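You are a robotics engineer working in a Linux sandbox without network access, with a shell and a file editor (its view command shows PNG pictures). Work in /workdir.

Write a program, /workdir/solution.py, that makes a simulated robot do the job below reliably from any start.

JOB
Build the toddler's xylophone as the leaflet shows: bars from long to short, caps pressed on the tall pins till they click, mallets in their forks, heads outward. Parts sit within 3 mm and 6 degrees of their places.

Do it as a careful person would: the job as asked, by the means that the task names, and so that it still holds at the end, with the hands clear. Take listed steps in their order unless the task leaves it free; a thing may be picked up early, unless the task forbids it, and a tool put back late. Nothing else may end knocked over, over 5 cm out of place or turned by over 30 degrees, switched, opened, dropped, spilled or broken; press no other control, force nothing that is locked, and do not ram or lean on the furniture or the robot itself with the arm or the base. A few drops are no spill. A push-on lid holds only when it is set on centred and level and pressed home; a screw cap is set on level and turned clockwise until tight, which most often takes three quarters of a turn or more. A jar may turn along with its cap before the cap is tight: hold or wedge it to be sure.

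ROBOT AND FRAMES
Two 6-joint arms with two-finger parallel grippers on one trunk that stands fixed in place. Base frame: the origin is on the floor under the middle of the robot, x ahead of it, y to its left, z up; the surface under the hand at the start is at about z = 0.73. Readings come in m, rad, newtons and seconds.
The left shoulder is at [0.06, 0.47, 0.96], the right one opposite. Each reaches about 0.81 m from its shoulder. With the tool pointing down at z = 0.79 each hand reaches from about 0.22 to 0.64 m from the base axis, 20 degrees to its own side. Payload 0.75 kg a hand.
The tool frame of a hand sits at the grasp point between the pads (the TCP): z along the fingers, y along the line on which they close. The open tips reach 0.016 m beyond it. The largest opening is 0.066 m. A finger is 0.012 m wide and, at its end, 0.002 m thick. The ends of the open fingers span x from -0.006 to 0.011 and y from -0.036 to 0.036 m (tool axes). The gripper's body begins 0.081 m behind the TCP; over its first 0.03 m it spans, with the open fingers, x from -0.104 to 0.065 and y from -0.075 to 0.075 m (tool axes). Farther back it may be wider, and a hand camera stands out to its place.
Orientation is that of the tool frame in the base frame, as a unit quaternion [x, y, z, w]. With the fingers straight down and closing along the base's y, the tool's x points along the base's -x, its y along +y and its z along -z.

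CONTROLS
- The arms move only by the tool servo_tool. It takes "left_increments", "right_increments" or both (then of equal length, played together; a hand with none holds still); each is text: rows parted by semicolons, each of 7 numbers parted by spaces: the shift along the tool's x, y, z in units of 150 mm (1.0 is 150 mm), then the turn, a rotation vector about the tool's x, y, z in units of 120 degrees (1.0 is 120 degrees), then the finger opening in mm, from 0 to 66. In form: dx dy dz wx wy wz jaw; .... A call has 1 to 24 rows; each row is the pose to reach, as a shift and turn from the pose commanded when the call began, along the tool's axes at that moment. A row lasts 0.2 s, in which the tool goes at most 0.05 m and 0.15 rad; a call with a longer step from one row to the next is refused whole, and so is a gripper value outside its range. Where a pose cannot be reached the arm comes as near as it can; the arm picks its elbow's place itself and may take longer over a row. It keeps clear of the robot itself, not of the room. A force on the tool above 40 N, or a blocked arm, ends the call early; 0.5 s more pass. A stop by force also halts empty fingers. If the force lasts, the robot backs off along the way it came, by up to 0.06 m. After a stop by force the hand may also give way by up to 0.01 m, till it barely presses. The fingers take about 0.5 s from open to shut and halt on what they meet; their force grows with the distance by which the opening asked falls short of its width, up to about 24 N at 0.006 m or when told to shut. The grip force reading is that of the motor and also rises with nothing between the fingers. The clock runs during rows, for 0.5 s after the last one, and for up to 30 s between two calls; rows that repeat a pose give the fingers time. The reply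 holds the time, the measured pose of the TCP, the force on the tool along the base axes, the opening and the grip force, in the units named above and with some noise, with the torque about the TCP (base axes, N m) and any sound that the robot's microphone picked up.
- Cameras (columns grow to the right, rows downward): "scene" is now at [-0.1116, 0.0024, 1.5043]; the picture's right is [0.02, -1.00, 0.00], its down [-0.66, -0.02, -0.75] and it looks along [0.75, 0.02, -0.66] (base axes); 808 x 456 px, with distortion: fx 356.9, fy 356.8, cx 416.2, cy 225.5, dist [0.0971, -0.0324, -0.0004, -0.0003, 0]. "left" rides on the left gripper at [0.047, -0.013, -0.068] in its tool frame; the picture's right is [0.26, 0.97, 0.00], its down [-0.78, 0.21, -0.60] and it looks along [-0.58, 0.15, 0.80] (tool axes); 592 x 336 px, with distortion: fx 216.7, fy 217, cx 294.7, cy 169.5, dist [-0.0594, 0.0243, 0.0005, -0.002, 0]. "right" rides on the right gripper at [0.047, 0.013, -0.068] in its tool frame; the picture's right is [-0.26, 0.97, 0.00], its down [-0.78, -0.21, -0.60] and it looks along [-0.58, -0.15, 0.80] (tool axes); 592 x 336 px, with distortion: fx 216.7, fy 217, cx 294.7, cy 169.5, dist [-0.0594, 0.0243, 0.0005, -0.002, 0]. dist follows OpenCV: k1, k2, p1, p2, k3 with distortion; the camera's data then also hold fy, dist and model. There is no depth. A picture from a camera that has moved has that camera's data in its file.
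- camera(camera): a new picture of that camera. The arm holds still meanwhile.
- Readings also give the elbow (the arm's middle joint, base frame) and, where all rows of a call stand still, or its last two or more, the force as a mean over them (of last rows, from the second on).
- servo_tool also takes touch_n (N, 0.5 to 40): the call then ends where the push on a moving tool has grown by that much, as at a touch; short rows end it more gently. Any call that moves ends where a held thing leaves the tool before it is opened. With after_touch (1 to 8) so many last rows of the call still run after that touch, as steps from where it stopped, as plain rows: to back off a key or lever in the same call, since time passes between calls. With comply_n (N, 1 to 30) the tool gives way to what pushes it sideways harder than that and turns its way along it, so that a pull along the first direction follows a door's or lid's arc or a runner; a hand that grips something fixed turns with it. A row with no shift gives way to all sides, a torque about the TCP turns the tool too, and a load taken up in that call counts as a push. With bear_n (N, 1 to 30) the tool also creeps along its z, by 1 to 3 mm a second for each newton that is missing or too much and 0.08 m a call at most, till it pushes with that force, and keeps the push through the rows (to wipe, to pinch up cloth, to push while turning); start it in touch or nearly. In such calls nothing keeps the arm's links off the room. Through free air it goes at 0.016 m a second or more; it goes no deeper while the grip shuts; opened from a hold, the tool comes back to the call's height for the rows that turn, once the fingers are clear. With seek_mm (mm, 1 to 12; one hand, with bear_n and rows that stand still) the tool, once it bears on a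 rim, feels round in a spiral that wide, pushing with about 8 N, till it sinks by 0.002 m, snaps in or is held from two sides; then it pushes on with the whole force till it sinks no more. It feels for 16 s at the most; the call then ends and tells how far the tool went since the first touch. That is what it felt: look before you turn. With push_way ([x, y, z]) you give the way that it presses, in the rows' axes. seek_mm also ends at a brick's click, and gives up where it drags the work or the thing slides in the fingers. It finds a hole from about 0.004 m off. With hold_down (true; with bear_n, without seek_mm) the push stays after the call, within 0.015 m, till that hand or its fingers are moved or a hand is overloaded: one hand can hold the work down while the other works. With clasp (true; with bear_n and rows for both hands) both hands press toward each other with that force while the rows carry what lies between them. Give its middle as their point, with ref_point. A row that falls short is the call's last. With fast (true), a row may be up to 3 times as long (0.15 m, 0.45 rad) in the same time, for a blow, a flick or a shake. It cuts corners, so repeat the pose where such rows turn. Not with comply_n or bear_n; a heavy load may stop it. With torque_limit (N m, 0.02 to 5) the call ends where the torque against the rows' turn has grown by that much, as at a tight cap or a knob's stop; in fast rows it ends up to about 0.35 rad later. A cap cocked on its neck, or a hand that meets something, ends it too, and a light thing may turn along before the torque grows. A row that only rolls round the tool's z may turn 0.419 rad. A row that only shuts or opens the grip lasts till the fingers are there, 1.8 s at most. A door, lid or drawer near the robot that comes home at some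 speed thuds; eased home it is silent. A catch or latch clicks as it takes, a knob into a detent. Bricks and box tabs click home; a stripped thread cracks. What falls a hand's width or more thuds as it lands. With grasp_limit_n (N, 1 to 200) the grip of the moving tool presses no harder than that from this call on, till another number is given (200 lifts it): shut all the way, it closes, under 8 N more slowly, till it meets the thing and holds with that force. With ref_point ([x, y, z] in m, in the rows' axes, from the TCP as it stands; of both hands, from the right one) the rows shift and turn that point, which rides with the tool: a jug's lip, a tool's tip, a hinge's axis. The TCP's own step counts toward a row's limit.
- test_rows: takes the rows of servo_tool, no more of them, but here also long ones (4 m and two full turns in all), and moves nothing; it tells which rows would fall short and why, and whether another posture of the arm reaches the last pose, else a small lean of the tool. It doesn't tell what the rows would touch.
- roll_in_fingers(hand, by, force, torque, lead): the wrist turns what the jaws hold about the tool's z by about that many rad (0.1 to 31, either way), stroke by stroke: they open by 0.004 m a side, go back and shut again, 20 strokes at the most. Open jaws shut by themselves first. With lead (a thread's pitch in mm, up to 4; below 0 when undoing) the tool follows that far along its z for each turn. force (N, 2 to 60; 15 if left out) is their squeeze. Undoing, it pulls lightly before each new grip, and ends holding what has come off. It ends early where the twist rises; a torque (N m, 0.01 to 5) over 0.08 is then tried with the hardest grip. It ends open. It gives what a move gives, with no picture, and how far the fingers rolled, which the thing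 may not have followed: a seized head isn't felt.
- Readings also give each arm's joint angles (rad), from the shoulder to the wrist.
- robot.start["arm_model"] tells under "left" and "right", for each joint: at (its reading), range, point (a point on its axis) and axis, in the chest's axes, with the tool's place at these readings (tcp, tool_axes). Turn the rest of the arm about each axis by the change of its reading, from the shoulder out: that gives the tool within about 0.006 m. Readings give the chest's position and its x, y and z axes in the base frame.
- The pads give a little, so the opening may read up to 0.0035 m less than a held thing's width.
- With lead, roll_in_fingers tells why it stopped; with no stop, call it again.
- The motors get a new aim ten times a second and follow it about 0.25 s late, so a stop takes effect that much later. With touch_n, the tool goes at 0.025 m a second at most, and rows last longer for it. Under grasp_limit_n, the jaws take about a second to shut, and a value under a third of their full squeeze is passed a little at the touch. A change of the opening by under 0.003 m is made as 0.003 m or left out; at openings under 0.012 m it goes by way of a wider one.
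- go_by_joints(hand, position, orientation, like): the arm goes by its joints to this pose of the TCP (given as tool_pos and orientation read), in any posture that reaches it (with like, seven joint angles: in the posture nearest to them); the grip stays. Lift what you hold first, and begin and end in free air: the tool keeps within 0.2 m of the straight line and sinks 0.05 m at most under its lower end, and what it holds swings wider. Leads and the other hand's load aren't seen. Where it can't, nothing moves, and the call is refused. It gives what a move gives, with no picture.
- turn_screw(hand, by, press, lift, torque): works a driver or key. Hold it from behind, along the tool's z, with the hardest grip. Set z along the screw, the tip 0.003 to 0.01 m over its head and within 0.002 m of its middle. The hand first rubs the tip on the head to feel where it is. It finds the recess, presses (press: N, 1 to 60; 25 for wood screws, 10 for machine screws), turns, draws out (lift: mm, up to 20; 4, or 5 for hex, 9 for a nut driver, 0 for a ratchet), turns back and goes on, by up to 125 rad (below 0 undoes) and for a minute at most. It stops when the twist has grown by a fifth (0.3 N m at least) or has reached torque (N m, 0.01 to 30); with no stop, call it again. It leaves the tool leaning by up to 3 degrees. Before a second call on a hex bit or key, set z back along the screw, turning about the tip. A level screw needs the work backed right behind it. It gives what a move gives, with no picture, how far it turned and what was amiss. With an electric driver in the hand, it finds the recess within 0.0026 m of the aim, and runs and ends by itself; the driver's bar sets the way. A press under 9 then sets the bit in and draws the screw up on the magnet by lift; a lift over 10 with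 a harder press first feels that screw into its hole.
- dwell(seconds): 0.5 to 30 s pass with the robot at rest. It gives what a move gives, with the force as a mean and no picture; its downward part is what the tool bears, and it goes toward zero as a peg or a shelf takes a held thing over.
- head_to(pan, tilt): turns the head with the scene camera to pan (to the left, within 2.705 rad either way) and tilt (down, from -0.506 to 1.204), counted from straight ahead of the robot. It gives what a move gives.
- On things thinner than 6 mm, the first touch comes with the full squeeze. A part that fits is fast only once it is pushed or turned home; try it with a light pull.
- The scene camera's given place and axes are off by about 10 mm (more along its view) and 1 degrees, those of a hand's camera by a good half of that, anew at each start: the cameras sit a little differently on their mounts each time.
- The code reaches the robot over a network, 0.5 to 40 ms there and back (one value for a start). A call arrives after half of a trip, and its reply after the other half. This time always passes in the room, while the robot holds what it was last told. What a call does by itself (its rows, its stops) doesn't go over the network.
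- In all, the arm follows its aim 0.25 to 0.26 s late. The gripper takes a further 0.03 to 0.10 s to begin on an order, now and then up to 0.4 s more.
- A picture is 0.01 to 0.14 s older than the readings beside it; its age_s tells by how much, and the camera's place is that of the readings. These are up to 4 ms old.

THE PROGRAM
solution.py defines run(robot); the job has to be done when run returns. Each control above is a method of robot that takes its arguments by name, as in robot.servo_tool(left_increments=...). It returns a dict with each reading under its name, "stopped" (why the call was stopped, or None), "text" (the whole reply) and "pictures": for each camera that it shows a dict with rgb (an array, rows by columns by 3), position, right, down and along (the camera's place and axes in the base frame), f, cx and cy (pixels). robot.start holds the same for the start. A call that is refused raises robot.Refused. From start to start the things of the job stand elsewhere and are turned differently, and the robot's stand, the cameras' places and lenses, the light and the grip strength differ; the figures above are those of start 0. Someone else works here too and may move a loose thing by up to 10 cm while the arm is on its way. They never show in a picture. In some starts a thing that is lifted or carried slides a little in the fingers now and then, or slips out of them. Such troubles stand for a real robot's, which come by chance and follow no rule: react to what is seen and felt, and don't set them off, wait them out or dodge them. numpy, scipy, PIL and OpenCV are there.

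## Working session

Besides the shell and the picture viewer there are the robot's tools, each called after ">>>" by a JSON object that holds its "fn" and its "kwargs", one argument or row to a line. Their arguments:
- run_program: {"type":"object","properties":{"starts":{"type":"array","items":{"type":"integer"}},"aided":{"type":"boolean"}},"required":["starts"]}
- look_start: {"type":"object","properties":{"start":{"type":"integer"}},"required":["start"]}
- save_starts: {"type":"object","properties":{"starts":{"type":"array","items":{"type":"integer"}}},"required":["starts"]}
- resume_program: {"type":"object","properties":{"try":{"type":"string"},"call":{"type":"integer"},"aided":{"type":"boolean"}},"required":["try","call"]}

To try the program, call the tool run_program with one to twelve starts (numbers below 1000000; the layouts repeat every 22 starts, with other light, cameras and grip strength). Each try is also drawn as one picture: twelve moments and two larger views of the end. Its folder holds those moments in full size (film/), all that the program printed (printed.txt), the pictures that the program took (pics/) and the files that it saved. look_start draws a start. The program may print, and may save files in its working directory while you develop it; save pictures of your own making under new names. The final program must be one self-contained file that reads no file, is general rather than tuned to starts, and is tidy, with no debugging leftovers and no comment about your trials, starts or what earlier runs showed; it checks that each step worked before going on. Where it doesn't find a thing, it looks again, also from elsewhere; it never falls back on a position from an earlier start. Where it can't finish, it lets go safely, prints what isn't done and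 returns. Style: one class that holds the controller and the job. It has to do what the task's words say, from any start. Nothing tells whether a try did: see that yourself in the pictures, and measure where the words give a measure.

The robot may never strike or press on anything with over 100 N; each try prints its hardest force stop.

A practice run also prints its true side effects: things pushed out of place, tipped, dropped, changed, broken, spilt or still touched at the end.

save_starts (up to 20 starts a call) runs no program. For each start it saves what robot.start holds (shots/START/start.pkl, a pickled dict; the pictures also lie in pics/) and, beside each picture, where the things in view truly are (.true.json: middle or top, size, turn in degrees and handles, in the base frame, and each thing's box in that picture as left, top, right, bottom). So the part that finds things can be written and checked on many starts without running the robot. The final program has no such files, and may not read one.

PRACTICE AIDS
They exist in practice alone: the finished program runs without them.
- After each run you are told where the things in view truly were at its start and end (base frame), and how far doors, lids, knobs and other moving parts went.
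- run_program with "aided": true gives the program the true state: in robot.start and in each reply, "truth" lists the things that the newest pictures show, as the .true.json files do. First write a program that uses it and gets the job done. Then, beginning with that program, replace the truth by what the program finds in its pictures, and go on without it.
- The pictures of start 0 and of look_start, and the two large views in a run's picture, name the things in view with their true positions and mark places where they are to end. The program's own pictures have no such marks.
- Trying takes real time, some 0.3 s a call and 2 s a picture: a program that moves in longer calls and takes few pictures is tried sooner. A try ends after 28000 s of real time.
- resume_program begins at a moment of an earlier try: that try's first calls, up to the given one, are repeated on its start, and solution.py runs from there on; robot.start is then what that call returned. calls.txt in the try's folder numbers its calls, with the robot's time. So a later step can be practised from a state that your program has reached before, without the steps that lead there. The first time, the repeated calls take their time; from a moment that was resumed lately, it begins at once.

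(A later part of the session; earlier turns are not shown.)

>>> {"fn": "run_program", "kwargs": {
  "starts": [0]
}}

```text
start 0: the program ran to its end; ended at 453 s after 273 calls; force stops 0; side effects: none; picture: runs/013_start0/film.png
truly, at the start (base frame, m): xylophone frame middle [0.521, -0.035, 0.766], turned -90.0 degrees; red tone bar middle [0.595, -0.326, 0.744], turned -88.0 degrees; orange tone bar middle [0.595, 0.2, 0.744], turned -93.0 degrees; yellow tone bar middle [0.575, 0.417, 0.744], turned 69.0 degrees; green tone bar middle [0.595, -0.382, 0.744], turned -91.0 degrees; teal tone bar middle [0.595, -0.27, 0.744], turned -88.0 degrees; blue tone bar middle [0.485, 0.322, 0.744], turned -69.0 degrees; purple tone bar middle [0.611, -0.467, 0.744], turned 119.0 degrees; pink tone bar middle [0.697, 0.343, 0.744], turned -98.0 degrees; xylophone mallet middle [0.676, 0.062, 0.755], turned 90.0 degrees; xylophone mallet middle [0.675, -0.133, 0.755], turned -90.0 degrees; pin cap middle [0.683, 0.271, 0.746], turned 70.0 degrees; pin cap middle [0.391, -0.404, 0.746], turned -65.0 degrees; pin cap middle [0.395, 0.183, 0.746], turned 4.0 degrees; pin cap middle [0.37, -0.296, 0.737], turned -21.0 degrees; pin cap middle [0.396, 0.224, 0.746], turned -126.0 degrees
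truly, at the end (base frame, m): xylophone frame middle [0.521, -0.035, 0.766], turned -90.0 degrees; red tone bar middle [0.55, 0.119, 0.778], turned -90.0 degrees; orange tone bar middle [0.55, 0.074, 0.778], turned -90.0 degrees; yellow tone bar middle [0.55, 0.03, 0.778], turned -90.0 degrees; green tone bar middle [0.551, -0.014, 0.778], turned -90.0 degrees; teal tone bar middle [0.551, -0.058, 0.778], turned -90.0 degrees; blue tone bar middle [0.551, -0.102, 0.778], turned 90.0 degrees; pink tone bar middle [0.697, 0.343, 0.744], turned -98.0 degrees; xylophone mallet middle [0.676, 0.062, 0.755], turned 90.0 degrees; pin cap middle [0.683, 0.271, 0.746], turned 70.0 degrees; pin cap middle [0.391, -0.404, 0.746], turned -65.0 degrees; pin cap middle [0.395, 0.183, 0.746], turned 4.0 degrees; pin cap middle [0.37, -0.296, 0.737], turned -21.0 degrees; pin cap middle [0.396, 0.224, 0.746], turned -126.0 degrees; pin cap middle [0.436, -0.407, 0.746], turned -96.0 degrees; pin cap middle [0.371, 0.082, 0.737], turned -149.0 degrees
the purple bar: no hand can take the purple bar there
the purple bar: no hand can take the purple bar there
the purple bar: no hand can take the purple bar there
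the purple bar: no hand can take the purple bar there
the purple bar: no hand can take the purple bar there
the purple bar: no hand can take the purple bar there
the purple bar: no hand can take the purple bar there
the purple bar: no hand can take the purple bar there
the purple bar: no hand can take the purple bar there
the purple bar: no hand can take the purple bar there
the purple bar: no hand can take the purple bar there
the purple bar: no hand can take the purple bar there
```

```bash
cd /workdir; ls; wc -l src/*; cat src/a_geometry.py src/b_models.py
```

```text
__pycache__
dev
pics
runs
shots
solution.py
src
start0
v
  165 src/a_geometry.py
  300 src/b_models.py
  314 src/c_vision.py
  308 src/d_control.py
  153 src/e_survey.py
   96 src/f_plan.py
  199 src/g_job.py
 1535 total
"""Builds the toy xylophone: bars on the pins, caps on the tall pins, mallets in the forks.

The arms' readings are calibrated against the xylophone's frame, and every part is measured
with a hand camera before it is gripped and again in the grip. Lengths are in metres; the
world's axes are those of the robot's base, with z counted from the top of the mat.
"""
from functools import partial
from itertools import product
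from types import SimpleNamespace

import cv2
import numpy as np
from scipy import ndimage
from scipy.spatial.transform import Rotation

MM = 0.001
DEG = np.pi / 180
EX, EY, EZ = np.eye(3)


# ---------------------------------------------------------------- poses

def turn(vector):
    return Rotation.from_rotvec(vector).as_matrix()


def about(axis, angle):
    return turn(np.multiply.outer(angle, axis))


def pose(rotation, position):
    shape = np.broadcast_shapes(np.shape(rotation)[:-2], np.shape(position)[:-1])
    T = np.zeros(shape + (4, 4))
    T[..., :3, :3], T[..., :3, 3], T[..., 3, 3] = rotation, position, 1
    return T


def shift(x=0.0, y=0.0, z=0.0):
    return pose(np.eye(3), [x, y, z])


def flat(x, y, z, yaw):
    return pose(about(EZ, yaw), [x, y, z])


def heading(T):
    return np.arctan2(T[1, 0], T[0, 0])


def inv(T):
    return np.linalg.inv(T)


def apply(T, points):
    return np.asarray(points) @ np.swapaxes(T[..., :3, :3], -1, -2) + (
        T[:3, 3] if T.ndim == 2 else T[..., None, :3, 3])


def from_twist(x):
    return pose(turn(x[..., 3:]), x[..., :3])


def to_twist(T):
    return np.concatenate([T[..., :3, 3], Rotation.from_matrix(T[..., :3, :3]).as_rotvec()], -1)


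def length(v):
    return np.linalg.norm(v, axis=-1)


def unit(v):
    return v / np.maximum(length(v), 1e-12)[..., None]


def grid(*axes):
    """All combinations of the values, one to a row."""
    return np.stack(np.meshgrid(*axes, indexing="ij"), -1).reshape(-1, len(axes))


def lack(value, ample):
    """A cost that rises from 0 to 1 as the value falls from ample to nothing, and is endless below that."""
    return np.where(value > 0, (1 - np.minimum(value / ample, 1)) ** 2, np.inf)


def spread(millimetres, degrees):
    """Covariance of a pose from its standard deviations."""
    return np.diag(np.r_[np.ones(3) * millimetres * MM, np.ones(3) * degrees * DEG] ** 2)


def spread_in(R, millimetres, degrees):
    """The same in a thing's own axes R, from standard deviations along the outer axes."""
    both = np.kron(np.eye(2), R[:3, :3])
    return both.T @ spread(np.array(millimetres), np.array(degrees)) @ both


def leaning(azimuth, tilt):
    """The tool's axes when it leans by tilt toward azimuth, with its camera on top."""
    return about(EZ, azimuth) @ about(EY, -np.asarray(tilt)) @ np.diag([1.0, -1.0, -1.0])


# ---------------------------------------------------------------- the arms

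HANDS = ("left", "right")
SIDE = {"left": 1, "right": -1}
SHOULDER = {"left": np.array([0.06, 0.47, 0.96]), "right": np.array([0.06, -0.47, 0.96])}
UPPER_ARM, FOREARM, HAND_LENGTH = 0.3059, 0.3, 0.2
JOINT_LOW = np.array([-1.7, -1.0, 0.22, -2.2, 0.25, -3.0])
JOINT_HIGH = np.array([1.7, 1.40, 2.7, 2.2, 2.1, 3.0])
JOINT_SPARE = np.array([0.1, 0.014, 0.12, 0.3, 0.15, 0.04])      # beyond the working range, short of the stops
JOINT_ZERO = np.array([0, 0.1974, -0.1974, 0, 0, 0])
MOUNT = {"left": from_twist(np.r_[0.0474, -0.013, -0.0677, np.radians([-31.15, -23.96, 72.41])]),
         "right": from_twist(np.r_[0.0474, 0.013, -0.0677, np.radians([-25.7, -33.38, 100.81])])}


def joint_signs(hand):
    return np.where([1, 0, 0, 1, 0, 1], -SIDE[hand], 1)


def forward(hand, q):
    """The tool's pose in the base frame. The joints turn about z, y, y, z, y, z in turn."""
    upper = about(EZ, q[..., 0]) @ about(EY, q[..., 1])
    fore = upper @ about(EY, q[..., 2])
    tool = fore @ about(EZ, q[..., 3]) @ about(EY, q[..., 4]) @ about(EZ, q[..., 5])
    reach = UPPER_ARM * upper[..., 2] + FOREARM * fore[..., 2] + HAND_LENGTH * tool[..., 2]
    return pose(tool, SHOULDER[hand] + reach)


def inverse(hand, T):
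    """Joint angles for a tool pose, elbow up. Out of reach, the elbow's angle is negative."""
    wrist = T[..., :3, 3] - HAND_LENGTH * T[..., :3, 2] - SHOULDER[hand]
    waist = np.arctan2(wrist[..., 1], wrist[..., 0])
    cosine = ((wrist ** 2).sum(-1) - UPPER_ARM ** 2 - FOREARM ** 2) / (2 * UPPER_ARM * FOREARM)
    elbow = np.arccos(np.clip(cosine, -1, 1)) - np.maximum(cosine - 1, 0)
    shoulder = (np.arctan2(length(wrist[..., :2]), wrist[..., 2])
                - np.arctan2(FOREARM * np.sin(elbow), UPPER_ARM + FOREARM * np.cos(elbow)))
    R = about(EY, -shoulder - elbow) @ about(EZ, -waist) @ T[..., :3, :3]
    return np.stack([waist, shoulder, elbow, np.arctan2(R[..., 1, 2], R[..., 0, 2]),
                     np.arccos(np.clip(R[..., 2, 2], -1, 1)), np.arctan2(R[..., 2, 1], -R[..., 2, 0])], -1)


def leeway(q):
    """How far the joints are from the ends of their working range."""
    return np.minimum(q - JOINT_LOW, JOINT_HIGH - q).min(-1)


def sagging(q):
    """By how much each joint's trail is scaled: the shoulder's grows with the arm's outreach."""
    scale = np.ones_like(q)
    scale[..., 1] = np.maximum(0.3, (np.sin(q[..., 1]) + np.sin(q[..., 1] + q[..., 2])) / 1.85)
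    return scale


def raised(hand, q, height):
    """Joint angles for the tool that much higher, and drawn in a little."""
    T = forward(hand, q)
    inward = unit((SHOULDER[hand] - T[:3, 3]) * [1, 1, 0])
    above = inverse(hand, shift(*(height * (EZ + 0.25 * inward))) @ T)
    above[5] = q[5] + (above[5] - q[5] + np.pi) % (2 * np.pi) - np.pi
    return np.clip(above, JOINT_LOW, JOINT_HIGH)


def lookout(hand, spot):
    azimuth, tilt, x, y, z = spot
    return pose(leaning(SIDE[hand] * azimuth * DEG, tilt * DEG), [x, SIDE[hand] * y, z])


# ---------------------------------------------------------------- shapes of the things
# The frame's own axes: x away from the robot, y to the left, origin under the plate's middle.

MAT_HEIGHT, TABLE, MAT_BORDER = 0.739, -9 * MM, 7 * MM
PLATE_NEAR, PLATE_FAR, PLATE_HALF_WIDTH, PLATE_TOP = -91.1 * MM, 93 * MM, 185 * MM, 12 * MM
BAR_NAMES = ("red", "orange", "yellow", "green", "teal", "blue", "purple", "pink")
BAR_LENGTH = 0.16 * 2 ** (-np.array([0, 2, 4, 5, 7, 9, 11, 12]) / 24)
BAR_WIDTH, BAR_THICKNESS, HOLE_RADIUS = 24 * MM, 11 * MM, 3.5 * MM
HOLE_OFFSET = 0.276 * BAR_LENGTH
SLOT_X, SLOT_Y = 33.4 * MM, (3.5 - np.arange(8)) * 44 * MM
DOT_RADIUS = 8.7 * MM
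RAILS = ((70.85 * MM, 0.0435), (-3.93 * MM, -0.0443))        # x at the middle, and slope
RAIL_TOP, RAIL_HALF_LENGTH, FELT_HALF_WIDTH = 30.7 * MM, 175.8 * MM, 6 * MM
TALL_PIN, SHORT_PIN = RAIL_TOP + 22 * MM, RAIL_TOP + 16 * MM
CAP_RADIUS, CAP_HEIGHT, CAP_SEAT = 8 * MM, 14 * MM, RAIL_TOP + 18 * MM
FORK_X, FORK_Y, FORK_SEAT = -74.5 * MM, (35 * MM, 135 * MM), 15.5 * MM
HEAD_Y, HEAD_RADIUS, HANDLE_RADIUS, HANDLE_LENGTH = 165.3 * MM, 13 * MM, 6.25 * MM, 148 * MM

WOOD = np.array([185.0, 150.0, 100.0])
DOT_COLOURS = np.array([[170, 35, 20], [205, 115, 15], [195, 160, 30], [80, 125, 40],
                        [45, 125, 105], [45, 80, 120], [110, 60, 120], [195, 125, 115]], float)
BAR_HUES = np.array([9, 27.5, 44.4, 88, 167, 208.5, 292, 359])
BAR_SATURATIONS = np.array([0.86, 0.82, 0.71, 0.59, 0.54, 0.42, 0.34, 0.31])
BAR_CHROMAS = np.array([145, 160, 150, 72, 68, 60, 42, 62])


def box(T, half):
    return SimpleNamespace(T=T, half=np.asarray(half, float))


def moved(T, boxes):
    return [box(T @ b.T, b.half) for b in boxes]


TRUNK_PLATE = box(shift(), [0.19, 1, 0.11])


def leaflet_box(mat):
    """The leaflet stands behind the mat's middle and leans back."""
    return box(mat.T @ pose(about(EY, 15 * DEG), [mat.half[0] + 5 * MM, 0, 0]) @ shift(0.03, 0, 0.13), [0.03, 0.19, 0.14])


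def fork_boxes(x, y, floor):
    return [box(shift(x, y, floor + 11 * MM), np.array([12.5, 5, 11]) * MM)]


def frame_boxes():
    boxes = [box(shift(3 * MM, 0, PLATE_TOP / 2), [94 * MM, PLATE_HALF_WIDTH, PLATE_TOP / 2])]
    for x, slope in RAILS:
        boxes.append(box(flat(x, 0, RAIL_TOP / 2, -slope), [7 * MM, RAIL_HALF_LENGTH, RAIL_TOP / 2]))
    for y, offset in zip(SLOT_Y, HOLE_OFFSET):
        for x, top in ((SLOT_X + offset, TALL_PIN), (SLOT_X - offset, SHORT_PIN)):
            boxes.append(box(shift(x, y, (top + RAIL_TOP) / 2), [2.5 * MM, 2.5 * MM, (top - RAIL_TOP) / 2]))
    for y in FORK_Y:
        boxes += fork_boxes(FORK_X, y, PLATE_TOP) + fork_boxes(FORK_X, -y, PLATE_TOP)
    return boxes


def bar_boxes(index):
    return [box(np.eye(4), [BAR_LENGTH[index] / 2, BAR_WIDTH / 2, BAR_THICKNESS / 2])]


def cap_boxes():
    return [box(np.eye(4), [0.9 * CAP_RADIUS, 0.9 * CAP_RADIUS, CAP_HEIGHT / 2])]


def mallet_boxes():
    """The mallet's origin is the middle of its head; the handle points along -x."""
    return [box(np.eye(4), [0.9 * HEAD_RADIUS] * 3),
            box(shift(-HANDLE_LENGTH / 2), [HANDLE_LENGTH / 2, HANDLE_RADIUS, HANDLE_RADIUS])]


def corners_of(boxes):
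    return np.array([apply(b.T, grid(*[(-1, 1)] * 3) * b.half) for b in boxes])


def finger_pieces(jaw):
    """The fingers as convex pieces of eight corners each, in the tool's axes, tips first."""
    # Each cut: z, the x of its lower side, and x and y of its upper inner and outer corner.
    cuts = np.array([[16, -1, 9.1, -0.2, 9.1, 2], [-16, -12.4, 19, 2.5, 15.8, 15.7],
                     [-45, -22.6, 27, 5.5, 21.5, 30], [-72, -27, 27, 10, 24, 36]]) * MM
    rings = np.stack([cuts[:, [1, 3, 0]], cuts[:, [1, 5, 0]], cuts[:, [2, 3, 0]], cuts[:, [4, 5, 0]]], 1) + jaw / 2 * EY
    return np.array([rings[k:k + 2].reshape(8, 3) * [1, side, 1] for k in range(3) for side in (1, -1)])


def body_pieces(hand):
    """The rest of the hand, a little larger than life: rail, motor, wrist, camera and camera block."""
    spans = np.array([[[-30, 30], [-79, 79], [-105, -69]], [[-30, 30], [-28, 28], [-150, -100]],
                      [[-45, 45], [-45, 45], [-240, -140]], [[25, 65], [0, 26 * SIDE[hand]], [-88, -62]],
                      [[-85, -25], [-15, 15], [-145, -115]]]) * MM
    block = box(pose(about(EY, 25 * DEG), np.array([-88, 0, -117]) * MM), np.array([24, 24, 17]) * MM)
    return np.concatenate([[grid(*span) for span in spans], corners_of([block])])


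def clearances(pieces, poses, boxes, enough=0.04):
    """For each pose, the least gap between the convex pieces and the boxes (by separating axes)."""
    back = inv(np.array([b.T for b in boxes]))
    halves = np.array([b.half for b in boxes])
    ends = np.array([(a, a + bit) for bit in (1, 2, 4) for a in range(8) if not a & bit]).T
    gaps = np.full(len(poses), enough)
    for first in range(0, len(poses), 50):
        corners = apply(back @ poses[first:first + 50, None], pieces.reshape(-1, 3))
        corners = corners.reshape(corners.shape[:2] + pieces.shape)
        rough = (np.maximum(corners.min(3), -corners.max(3)) - halves[:, None]).max(-1)
        at, which, piece = np.nonzero(rough < enough)
        near = corners[at, which, piece]
        edges = near[:, ends[1]] - near[:, ends[0]]
        faces = np.cross(edges[:, [0, 3, 4, 7, 0, 3]], edges[:, [4, 7, 8, 11, 8, 11]])
        axes = unit(np.concatenate([faces] + [np.cross(edges, axis) for axis in (EX, EY, EZ)], 1) + 1e-12)
        spans = axes @ np.swapaxes(near, 1, 2)
        fine = np.maximum(spans.min(2), -spans.max(2)) - (abs(axes) * halves[which, None]).sum(-1)
        np.minimum.at(gaps, first + at, np.maximum(fine.max(1, initial=-1), rough[at, which, piece]))
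    return gaps


# ---------------------------------------------------------------- outlines for fitting
# An outline has a row for each point: its place, the edge's direction, the way out of the thing,
# and the mix of colours that grows outward (zeros where any change of colour will do).

def edge(a, b, outward, mix=(0, 0, 0), step=4 * MM):
    a, b = np.asarray(a, float), np.asarray(b, float)
    count = max(2, int(length(b - a) / step))
    points = a + np.outer((np.arange(count) + 0.5) / count, b - a)
    return np.c_[points, np.tile(np.r_[unit(b - a), outward, mix], (count, 1))]


def ring(centre, radius, mix=(0, 0, 0), count=16):
    angle = np.arange(count) * 2 * np.pi / count
    out = np.c_[np.cos(angle), np.sin(angle), 0 * angle]
    return np.c_[centre + radius * out, np.cross(EZ, out), out, np.tile(mix, (count, 1))]


def frame_outline(eye):
    rows, widening = [], RAILS[0][1] * PLATE_HALF_WIDTH
    corners = np.array([[PLATE_FAR - widening, -PLATE_HALF_WIDTH, 0], [PLATE_FAR + widening, PLATE_HALF_WIDTH, 0],
                        [PLATE_NEAR, PLATE_HALF_WIDTH, 0], [PLATE_NEAR, -PLATE_HALF_WIDTH, 0]])
    for a, b in zip(corners, np.roll(corners, -1, 0)):
        rounded, out = 12 * MM * unit(b - a), np.cross(unit(b - a), EZ)
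        level = EZ * (PLATE_TOP if (eye - a) @ out < 0 else 0)
        rows.append(edge(a + rounded + level, b - rounded + level, out, (-0.8, -0.2, 0.3)))
    for x, slope in RAILS:
        middle, along = np.array([x, 0, RAIL_TOP]), RAIL_HALF_LENGTH * np.array([slope, 1, 0])
        for side in (1, -1):
            across = side * FELT_HALF_WIDTH * EX
            rows.append(edge(middle + across - along, middle + across + along, side * EX, (0.6, 0.4, 0)))
            end = middle + side * along
            rows.append(edge(end - 4 * MM * EX, end + 4 * MM * EX, side * EY, (0.6, 0.4, 0), 2 * MM))
    for y, colour in zip(SLOT_Y, DOT_COLOURS):
        mix = WOOD - colour
        rows.append(ring([SLOT_X, y, PLATE_TOP], DOT_RADIUS, unit(mix - 0.7 * WOOD * (mix @ WOOD) / (WOOD @ WOOD))))
    return np.vstack(rows)


def finger_outline(jaw, eye):
    rows, lighter = [], (0.5, 0.3, 0.4)
    for side in (1, -1):
        def at(x, y, z):
            return np.array([x * MM, side * (jaw / 2 + y * MM), z * MM])
        rows.append(edge(at(9.5, 2.67, 14.1), at(14.26, 12.9, -9.6), EX, lighter, 1.3 * MM))
        if side * eye[1] < jaw / 2 - 2 * MM:
            rows.append(edge(at(-1.7, 0.11, 13.2), at(-16.44, 4.22, -27.7), -EX, lighter, 1.8 * MM))
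            rows.append(edge(at(7.2, -0.17, 16), at(1.3, -0.17, 16), EZ, lighter, 0.9 * MM))
    return np.vstack(rows)


def bar_outline(index, eye):
    half = np.array([BAR_LENGTH[index], BAR_WIDTH, BAR_THICKNESS]) / 2
    rows = []
    for along, first, second in ((0, 1, 2), (1, 2, 0), (2, 0, 1)):
        for signs in grid((1, -1), (1, -1)):
            out = np.zeros(3)
            out[[first, second]] = signs
            facing = (eye - out * half) * out > 0
            if facing.sum() == 1:
                reach = np.eye(3)[along] * (half - 1.5 * MM)
                rows.append(edge(out * half - reach, out * half + reach, out, step=(3 if along == 0 else 1.5) * MM))
    for end in (1, -1):
        rows.append(ring([end * HOLE_OFFSET[index], 0, np.copysign(half[2], eye[2])], HOLE_RADIUS, count=14))
    return np.vstack(rows)


def rod_outline(eye, radius, low, high, count, step):
    """The silhouette of a cylinder along z."""
    rows = []
    for end, z in ((-1, low), (1, high)):
        rim = ring([0, 0, z], radius, count=count)
        rim = rim[(((eye - rim[:, :3]) * rim[:, 6:9]).sum(1) > 0) != ((eye[2] - z) * end > 0)]
        rim[:, 8] = end
        rows.append(rim)
    if length(eye[:2]) > radius:
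        for angle in np.arctan2(eye[1], eye[0]) + np.array([1, -1]) * np.arccos(radius / length(eye[:2])):
            out = np.array([np.cos(angle), np.sin(angle), 0])
            rows.append(edge(radius * out + low * EZ, radius * out + high * EZ, out, step=step))
    return np.vstack(rows)


def cap_outline(eye):
    """A cap's hole is at its -z end."""
    return rod_outline(eye, CAP_RADIUS, -CAP_HEIGHT / 2, CAP_HEIGHT / 2, 40, 2.5 * MM)


def mallet_outline(eye):
    lying = about(EY, -90 * DEG)
    handle = rod_outline(eye @ lying, HANDLE_RADIUS, HEAD_RADIUS + 2 * MM, HANDLE_LENGTH, 20, 2.5 * MM)
    handle = handle[handle[:, 2] > HEAD_RADIUS + 2.5 * MM]
    sine = HEAD_RADIUS / length(eye)
    head = ring([0, 0, HEAD_RADIUS * sine], HEAD_RADIUS * np.sqrt(1 - sine ** 2), count=48)
    facing = turn(unit(np.cross(EZ, eye)) * np.arccos(unit(eye)[2]))
    return np.vstack([(rows.reshape(-1, 4, 3) @ R.T).reshape(-1, 12) for rows, R in ((handle, lying), (head, facing))])


# ---------------------------------------------------------------- the parts and their places
# A grip is the tool's pose in a part's axes. Each comes with a cost: 0 for the best of them.

PAD = np.array([4, 0, 13.5]) * MM        # the spot between the fingertips that is brought to a part's middle
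JAW_SPARE = 9 * MM


def bar_grips():
    along, tilt = grid(np.arange(-35, 46, 10) * MM, np.arange(-55, 56, 5) * DEG).T
    grips = pose(leaning(0 * tilt, tilt), np.outer(along, EX) + 1.5 * MM * EZ) @ shift(*-PAD)
    return grips, ((along - 5 * MM) / 0.025) ** 2


def cap_grips():
    higher, tilt = grid((0, 3 * MM), np.arange(-180, 180, 5) * DEG).T
    return pose(leaning(0 * tilt, tilt), np.outer(higher * np.sign(np.cos(tilt)), EZ)) @ shift(*-PAD), 1.0 * (higher > 0)


def mallet_grips():
    on_handle = grid(np.arange(-65, -19, 5) * MM, (0, np.pi), np.arange(-55, 56, 5) * DEG)
    on_head = grid([0], np.arange(-90, 91, 6) * DEG, np.arange(-180, 180, 6) * DEG)
    along, azimuth, tilt = np.vstack([on_handle, on_head]).T
    grips = pose(leaning(azimuth, tilt), np.outer(along, EX)) @ shift(*(4 * MM * EZ - PAD))
    pieces = np.concatenate([finger_pieces(2 * HEAD_RADIUS), body_pieces("left"), body_pieces("right")])
    clear = (along < 0) | (clearances(pieces, grips, mallet_boxes()[1:]) > 3 * MM)
    return grips[clear], np.where(along < 0, 0, 1.5)[clear]


def new_part(kind, index=None):
    """A part's pose T is None while it is held or isn't known; its seat is its pose on the frame.

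    Its symmetries are the turns that leave it as it is, its rests the ways that it can lie on a level,
    and its marks the points that have to meet the frame.
    """
    part = SimpleNamespace(kind=kind, index=index, name=kind, T=None, seat=None, in_hand=None, failures=0)
    yaws = np.arange(0, 360, 15) * DEG
    if kind == "bar":
        part.name, part.boxes, part.outline = BAR_NAMES[index] + " bar", bar_boxes(index), partial(bar_outline, index)
        part.grips, part.costs = bar_grips()
        part.symmetries = pose(about(EZ, [0, np.pi]), np.zeros(3))
        part.rests = pose(about(EZ, yaws[:12]), EZ * BAR_THICKNESS / 2)
        part.marks = np.array([[end * HOLE_OFFSET[index], 0, -BAR_THICKNESS / 2] for end in (1, -1)])
    elif kind == "cap":
        part.boxes, part.outline = cap_boxes(), cap_outline
        part.grips, part.costs = cap_grips()
        part.symmetries = pose(about(EZ, yaws), np.zeros(3))
        part.rests = np.concatenate([[shift(z=CAP_HEIGHT / 2)], pose(about(EZ, yaws) @ about(EY, 90 * DEG), EZ * CAP_RADIUS)])
        part.marks = np.array([[0, 0, -CAP_HEIGHT / 2]])
    else:
        part.boxes, part.outline = mallet_boxes(), mallet_outline
        part.grips, part.costs = mallet_grips()
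        part.symmetries = pose(about(EX, np.arange(0, 360, 6) * DEG), np.zeros(3))
        part.rests = pose(about(EZ, yaws) @ about(EY, (HANDLE_RADIUS - HEAD_RADIUS) / HANDLE_LENGTH), EZ * HEAD_RADIUS)
        part.marks = np.array([[y - HEAD_Y, 0, 0] for y in FORK_Y])
    return part


def width_in(part, grip):
    """How wide the fingers have to be to pass the part."""
    if part.kind == "mallet":
        return 2 * np.where(apply(grip, [PAD])[..., 0, 0] > -HEAD_RADIUS, HEAD_RADIUS, HANDLE_RADIUS)
    if part.kind == "cap":
        return np.full(grip.shape[:-2], 2 * CAP_RADIUS)
    skew = np.round(np.arcsin(abs(grip[..., 0, 1])) / (6 * DEG)) * 6 * DEG
    return BAR_WIDTH / np.cos(skew) + 26 * MM * np.tan(skew)


def askew(tools, skew):
    """The tool's poses with the fingertips levelled and turned about the vertical."""
    across = tools[..., :3, 1]
    middle = apply(tools, [PAD])[..., 0, :] - 11 * MM * tools[..., :3, 2] * [1, 1, 0]
    swing = about(EZ, skew) @ turn(np.cross(across, unit(across * [1, 1, 0])))
    return pose(swing, middle) @ pose(np.eye(3), -middle) @ tools


def new_places():
    """The places on the frame in the order of the leaflet."""
    def place(kind, index, name, seat):
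        return SimpleNamespace(kind=kind, index=index, name=name, seat=seat, part=None, done=False)

    bars = [place("bar", k, f"the {name} bar", shift(SLOT_X, SLOT_Y[k], RAIL_TOP + BAR_THICKNESS / 2))
            for k, name in enumerate(BAR_NAMES)]
    caps = [place("cap", k, f"the {name} bar's cap", shift(SLOT_X + HOLE_OFFSET[k], SLOT_Y[k], CAP_SEAT))
            for k, name in enumerate(BAR_NAMES)]
    mallets = [place("mallet", None, f"the {hand} mallet", flat(FORK_X, side * HEAD_Y, PLATE_TOP + FORK_SEAT, side * np.pi / 2))
               for hand, side in SIDE.items()]
    return bars + caps + mallets
```

```bash
cd /workdir; cat src/c_vision.py
```

```text
# ---------------------------------------------------------------- pictures

def make_view(picture, T, balance):
    """A picture with its lens and the camera's pose T; `free` marks what the hand doesn't hide."""
    image = picture["rgb"].astype(np.float32) * np.float32(balance)
    return SimpleNamespace(image=image, T=T, free=np.ones(image.shape[:2], np.uint8),
                           focal=np.array([picture["f"], picture["fy"]]),
                           centre=np.array([picture["cx"], picture["cy"]]), lens=picture["dist"])


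def project(view, points):
    """Pixels of points given in the camera's axes."""
    depth = np.maximum(points[..., 2], 1e-4)
    x, y = points[..., 0] / depth, points[..., 1] / depth
    r = np.minimum(x * x + y * y, 4)
    k1, k2, p1, p2, k3 = view.lens
    gain = 1 + r * (k1 + r * (k2 + r * k3))
    bent = np.stack([x * gain + 2 * p1 * x * y + p2 * (r + 2 * x * x),
                     y * gain + p1 * (r + 2 * y * y) + 2 * p2 * x * y], -1)
    return np.clip(bent * view.focal + view.centre, -1e4, 1e4)


def pixels_of(view, points):
    return project(view, apply(inv(view.T), points))


def on_level(view, pixels, height):
    """The points at that height which the pixels show."""
    normalized = (np.float64(pixels).reshape(-1, 1, 2) - view.centre) / view.focal
    rays = cv2.undistortPoints(normalized, np.eye(3), np.asarray(view.lens))[:, 0]
    rays = np.c_[rays, np.ones(len(rays))] @ view.T[:3, :3].T
    return view.T[:3, 3] + rays * ((height - view.T[2, 3]) / np.minimum(rays[:, 2], -0.02))[:, None]


def sample(image, pixels, smooth=cv2.INTER_CUBIC):
    if not pixels.size:
        return np.zeros(pixels.shape[:-1] + image.shape[2:], image.dtype)
    rows = np.float32(pixels).reshape(-1, pixels.shape[-2], 2)
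    values = cv2.remap(image, rows, None, smooth, borderMode=cv2.BORDER_REPLICATE)
    return values.reshape(pixels.shape[:-1] + image.shape[2:])


def in_sight(view, pixels):
    size = np.array(view.free.shape[::-1])
    inside = ((pixels > 3) & (pixels < size - 4)).all(-1)
    return inside & (sample(view.free, pixels, cv2.INTER_NEAREST) > 0)


def hide(view, corners, margin=3):
    """Marks the convex thing with these corners, in the camera's axes, as being in the way."""
    points = corners[:, None] + (corners - corners[:, None]) * np.linspace(0, 0.5, 9)[:, None, None, None]
    points = points.reshape(-1, 3)
    points = points[length(points[:, :2]) < 2.5 * points[:, 2]]
    if len(points) > 2:
        outline = cv2.convexHull(np.int32(np.round(project(view, points))))
        cv2.fillConvexPoly(view.free, outline, 0)
        cv2.polylines(view.free, [outline], True, 0, 2 * margin)


def shadowed(points, eye, boxes):
    """Which points lie behind one of the boxes, seen from the eye."""
    if not boxes:
        return np.zeros(len(points), bool)
    back = inv(np.array([b.T for b in boxes]))
    half = np.array([b.half for b in boxes])[:, None] + MM
    start = apply(back, points)
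    ray = unit(apply(back, eye[None]) - start) + 1e-9
    first, second = (-half - start) / ray, (half - start) / ray
    enter, leave = np.minimum(first, second).max(-1), np.maximum(first, second).min(-1)
    return ((enter < leave) & (leave > 3 * MM)).any(0)


def traced(view, outline, T, boxes):
    """The outline's rows that no box hides, with their pixels and outward normals."""
    to_camera = inv(view.T) @ T
    rows = outline(inv(to_camera)[:3, 3])
    rows = rows[~shadowed(apply(T, rows[:, :3]), view.T[:3, 3], boxes)]
    pixels = project(view, apply(to_camera, rows[:, :3]))
    along, out = (project(view, apply(to_camera, rows[:, :3] + 1e-4 * rows[:, k:k + 3])) - pixels for k in (3, 6))
    normals = unit(along)[:, ::-1] * [1, -1]
    return rows, pixels, normals * np.where((normals * out).sum(1) < 0, -1, 1)[:, None]


def steepness(change, mixes):
    return np.where(mixes.any(-1), (change * mixes).sum(-1), length(change) * 0.7)


def find_edges(image, pixels, normals, mixes, reach):
    """Looks along each normal for the nearest strong edge: its offset in pixels, and if there is one."""
    steps = np.arange(-reach - 1.5, reach + 1.51, 0.25)
    line = pixels[:, None] + normals[:, None] * steps[:, None]
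    profile = np.mean([sample(image, line + k * normals[:, None, ::-1] * [1, -1]) for k in (-0.8, 0, 0.8)], 0)
    slope = ndimage.gaussian_filter1d(profile, 2, axis=1, order=1) * 4
    strength = steepness(slope, mixes[:, None])
    peak = (strength[:, 5:-5] >= strength[:, 4:-6]) & (strength[:, 5:-5] >= strength[:, 6:-4])
    weighted = strength[:, 5:-5] * peak * np.exp(-0.5 * (steps[5:-5] / reach) ** 2)
    best, each = np.argmax(weighted, 1) + 5, np.arange(len(pixels))
    before, top, after = (strength[each, best + k] for k in (-1, 0, 1))
    offsets = steps[best] + 0.25 * np.clip(0.5 * (before - after) / (before - 2 * top + after - 1e-9), -1, 1)
    return offsets, (weighted.max(1) > 0) & (top > 5)


def fit_outline(views, outline, expected, covariance, reaches, start=None, boxes=()):
    """Moves a thing's pose till its outline lies on the edges in the views.

    The covariance, in the thing's own axes, tells how far it may be from the expected pose.
    The result has the pose, its covariance, the number and share of the points that agree,
    and the strain: the squared distance from the expected pose in standard deviations.
    """
    T = expected if start is None else start
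    prior = inv(covariance)
    information, count, total = prior, 0, 1
    for reach in reaches:
        slopes, offsets, total = [np.zeros((0, 6))], [np.zeros(0)], 0
        for view in views:
            rows, pixels, normals = traced(view, outline, T, boxes)
            keep = in_sight(view, pixels)
            if keep.sum() < 3:
                continue
            rows, pixels, normals = rows[keep], pixels[keep], normals[keep]
            offset, found = find_edges(view.image, pixels, normals, rows[:, 9:], reach)
            to_camera = inv(view.T) @ T
            pull = np.stack([((project(view, apply(to_camera, rows[:, :3] + 1e-5 * axis)) - pixels) * normals).sum(1)
                             for axis in (EX, EY, EZ)], -1) / 1e-5
            slopes.append(np.c_[pull, np.cross(rows[:, :3], pull)][found])
            offsets.append(offset[found])
            total += len(rows)
        slopes, offsets = np.vstack(slopes), np.concatenate(offsets)
        astray, step = to_twist(inv(expected) @ T), np.zeros(6)
        for scale in (2, 1, 0.5, 0.3, 0.3):
            weights = 1 / (1 + ((offsets - slopes @ step) / (scale * reach)) ** 2) / (0.3 + 0.2 * reach) ** 2
            information = slopes.T @ (slopes * weights[:, None]) + prior
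            step = np.linalg.solve(information, slopes.T @ (weights * offsets) - prior @ astray)
        T = T @ from_twist(step)
        count = int((abs(offsets - slopes @ step) < 0.7).sum())
    return SimpleNamespace(T=T, covariance=inv(information), count=count, share=count / max(total, 1),
                           strain=(astray + step) @ prior @ (astray + step))


def best_placements(views, outline, candidates, count=1, blur=2.5):
    """Of poses that are turned much alike, those that lay the outline on the strongest edges."""
    scores = np.zeros(len(candidates))
    for view in views:
        rows, _, normals = traced(view, outline, candidates[len(candidates) // 2], ())
        every = max(1, len(rows) // 120)
        rows, across = rows[::every], blur * normals[::every]
        soft = cv2.GaussianBlur(view.image, (0, 0), blur)
        for first in range(0, len(candidates), 4000):
            pixels = project(view, apply(inv(view.T) @ candidates[first:first + 4000], rows[:, :3]))
            rise = sample(soft, pixels + across, cv2.INTER_LINEAR) - sample(soft, pixels - across, cv2.INTER_LINEAR)
            strength = np.sqrt(np.clip(steepness(rise, rows[:, 9:]), 0, 60))
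            scores[first:first + 4000] += (strength * in_sight(view, pixels)).sum(1)
    best = []
    for _ in range(count):
        best.append(candidates[np.argmax(scores)])
        scores[length(candidates[:, :3, 3] - best[-1][:3, 3]) < 0.02] = 0
    return best


# ---------------------------------------------------------------- finding the parts

def colouring(rgb):
    """Hue in degrees, chroma and saturation."""
    red, green, blue = np.moveaxis(rgb, -1, 0)
    first, second = red - (green + blue) / 2, 0.866 * (green - blue)
    return np.degrees(np.arctan2(second, first)), np.hypot(first, second), 1 - rgb.min(-1) / (rgb.max(-1) + 1)


def hue_gap(first, second):
    return abs((first - second + 180) % 360 - 180)


def colour_at(view, points):
    """The middling colour of those of the points that are in sight, or None."""
    pixels = pixels_of(view, points)
    pixels = pixels[in_sight(view, pixels)]
    return np.median(sample(view.image, pixels, cv2.INTER_LINEAR), 0) if len(pixels) > 2 else None


def patches(view, mask, height):
    """The patches of a mask, laid on a level: middle, heading, length, width and area of each."""
    mask = cv2.morphologyEx(np.uint8(mask) & view.free, cv2.MORPH_OPEN, np.ones((3, 3), np.uint8))
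    for contour in cv2.findContours(mask, cv2.RETR_EXTERNAL, cv2.CHAIN_APPROX_SIMPLE)[0]:
        if cv2.contourArea(contour) > 20:
            points = np.float32(on_level(view, contour, height)[:, :2] / MM)
            middle, sides, angle = cv2.minAreaRect(points)
            if length(np.array(middle) * MM - view.T[:2, 3]) < 1.7 * (view.T[2, 3] - height):
                yield SimpleNamespace(middle=np.array(middle) * MM, heading=(angle + 90 * (sides[1] > sides[0])) * DEG,
                                      long=max(sides) * MM, wide=min(sides) * MM, area=cv2.contourArea(points) * MM ** 2)


def bar_named(view, index, T):
    """Tells whether the face that a bar at T would show has that bar's colour."""
    eye = apply(inv(T), view.T[:3, 3])
    face = grid(np.linspace(-0.45, 0.45, 24) * BAR_LENGTH[index], (-7 * MM, 7 * MM), [np.copysign(5 * MM, eye[2])])
    colour = colour_at(view, apply(T, face))
    if colour is None:
        return False
    hue, chroma, saturation = colouring(colour)
    gaps = np.hypot(hue_gap(hue, BAR_HUES) / 12, (saturation - BAR_SATURATIONS) / 0.3)
    return gaps.argmin() == index and gaps.min() < 2.5 and chroma > 0.45 * BAR_CHROMAS[index]


def bar_guesses(view, index, floor):
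    """Poses where patches of the bar's colour and shape lie, best first."""
    hue, chroma, _ = view.colours
    near = hue_gap(hue, BAR_HUES[index]) < (11, 8, 9, 30, 22, 16, 35, 18)[index]
    guesses, full = [], BAR_LENGTH[index]
    for level in (1.1, 0.9, 0.72, 0.55, 0.4):
        for patch in patches(view, near & (chroma > level * BAR_CHROMAS[index]), BAR_THICKNESS):
            if 0.04 < patch.long < full + 0.025 and 0.016 < patch.wide < 0.045 and patch.area > 0.6 * patch.long * patch.wide:
                guesses.append((abs(patch.long - full) / 3 + abs(patch.wide - BAR_WIDTH), patch))
    taken = []
    for _, patch in sorted(guesses, key=lambda guess: guess[0]):
        if all(length(patch.middle - other) > 0.025 for other in taken):
            taken.append(patch.middle)
            height = floor(patch.middle) + BAR_THICKNESS
            top = on_level(view, pixels_of(view, np.r_[patch.middle, BAR_THICKNESS]), height)[0]
            slack = max(full - patch.long, 0) / 2 + 6 * MM
            moves = grid(np.arange(-slack, slack, 1.5 * MM), np.arange(-6, 7, 1.5) * MM, np.arange(-4, 5, 2) * DEG)
            around = flat(*top[:2], height - BAR_THICKNESS / 2, patch.heading) @ pose(about(EZ, moves[:, 2]), moves * [1, 1, 0])
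            yield best_placements([view], partial(bar_outline, index), around, blur=1.3)[0]


def cap_coloured(view, T):
    """Tells whether a cap at T would be whitish, and stand out from what is round it."""
    across = ring(np.zeros(3), 1, count=16)[:, :3] @ view.T[:3, :3].T
    inside = colour_at(view, T[:3, 3] + 5 * MM * across)
    pixels = pixels_of(view, T[:3, 3] + 15 * MM * across)
    if inside is None or not (inside[2] > 0.7 * inside[1] > 60 and 0.82 * inside[0] < inside[1] < 1.1 * inside[0]):
        return False
    return (length(sample(view.image, pixels, cv2.INTER_LINEAR) - inside) > 25).mean() > 0.7


def cap_guesses(view, floor):
    """Places of whitish spots of a cap's size."""
    white, taken = view.smooth.min(-1), []
    pale = view.colours[2] < 0.33
    for level in (95, 120, 145, 170):
        for patch in patches(view, pale & (white > level), CAP_HEIGHT / 2):
            if 9 * MM < patch.wide < 24 * MM and patch.long < 40 * MM and all(length(patch.middle - other) > 0.012 for other in taken):
                taken.append(patch.middle)
                seen = pixels_of(view, np.r_[patch.middle, CAP_HEIGHT / 2])
                yield on_level(view, seen, floor(patch.middle) + CAP_HEIGHT / 2)[0]


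def hole_shown(view, T):
    """Looks at the end of a cap that faces the camera: has it a hole? None if no end can be seen."""
    eye = apply(inv(T), view.T[:3, 3])
    middle = np.copysign(CAP_HEIGHT / 2, eye[2]) * EZ
    if abs(unit(eye - middle)[2]) < 0.35 or not in_sight(view, pixels_of(view, apply(T, [middle])))[0]:
        return None
    spots = apply(T, middle + grid(*[np.arange(-2, 2.1, 0.5) * MM] * 2, [0]))
    rim = colour_at(view, apply(T, ring(middle, 5.5 * MM)[:, :3]))
    return None if rim is None else bool(sample(view.image, pixels_of(view, spots)).sum(-1).min() < 0.7 * rim.sum())


def cap_righted(view, T):
    """Turns a cap's pose over if the end that faces the camera shows it to be the other way round."""
    hole = hole_shown(view, T)
    wrong = hole is not None and hole == (apply(inv(T), view.T[:3, 3])[2] > 0)
    return T @ pose(about(EY, np.pi), np.zeros(3)) if wrong else T


def mallet_guesses(view, floor):
    """Poses of mallets with their heads at round red patches."""
    hue, chroma, saturation = view.colours
    for patch in patches(view, (hue_gap(hue, 6) < 13) & (saturation > 0.5) & (chroma > 45), FORK_SEAT):
        if 16 * MM < patch.wide < 36 * MM and patch.long < 50 * MM:
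            height = floor(patch.middle) + FORK_SEAT
            head = on_level(view, pixels_of(view, np.r_[patch.middle, FORK_SEAT]), height)[0]
            turned = pose(about(EZ, np.arange(0, 360, 1.5) * DEG), head)
            pixels = project(view, apply(inv(view.T) @ turned, grid(-np.arange(0.02, 0.14, 0.005), (0, 0.011, -0.011), [0])))
            warmth = (sample(view.smooth, pixels, cv2.INTER_LINEAR) @ [1, 0.5, -1]).reshape(len(turned), -1, 3)
            ridge = np.clip(warmth[..., 0] - warmth[..., 1:].max(-1), -10, 40) * in_sight(view, pixels)[:, ::3]
            yield turned[ridge.sum(1).argmax()]


def mallet_coloured(view, T):
    colour = colour_at(view, T[:3, 3] + ring(np.zeros(3), 7 * MM)[:, :3] @ view.T[:3, :3].T)
    return colour is None or bool(hue_gap(colouring(colour)[0], 6) < 15 and colouring(colour)[2] > 0.4)


def looks_like(view, part, T):
    if part.kind == "bar":
        return bar_named(view, part.index, T)
    return cap_coloured(view, T) if part.kind == "cap" else mallet_coloured(view, T)


def guesses_for(view, part, floor):
    if not hasattr(view, "colours"):
        view.smooth = cv2.GaussianBlur(view.image, (0, 0), 1)
        view.colours = colouring(view.smooth)
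    if part.kind == "bar":
        return bar_guesses(view, part.index, floor)
    return (shift(*spot) for spot in cap_guesses(view, floor)) if part.kind == "cap" else mallet_guesses(view, floor)


def top_view(views, spots):
    """The middling colour that the views show at each spot of a level; zero where none shows it."""
    layers = []
    for view in views:
        pixels = pixels_of(view, spots.reshape(-1, 3)).reshape(spots.shape[:-1] + (2,))
        seen = in_sight(view, pixels) & (length(spots[..., :2] - view.T[:2, 3]) < 1.4 * view.T[2, 3])
        layers.append(np.ma.array(sample(view.image, pixels, cv2.INTER_LINEAR), mask=np.repeat(~seen[..., None], 3, -1)))
    return np.ma.median(np.ma.stack(layers), 0).filled(0)


def box_round(points, low, high):
    """The least upright box round the points, with its x nearest to the world's."""
    middle, sides, angle = cv2.minAreaRect(np.float32(points[:, :2]))
    quarters = int(round(angle / 90))
    return box(flat(*middle, (low + high) / 2, (angle - 90 * quarters) * DEG), np.r_[np.roll(sides, quarters), high - low] / 2)
```

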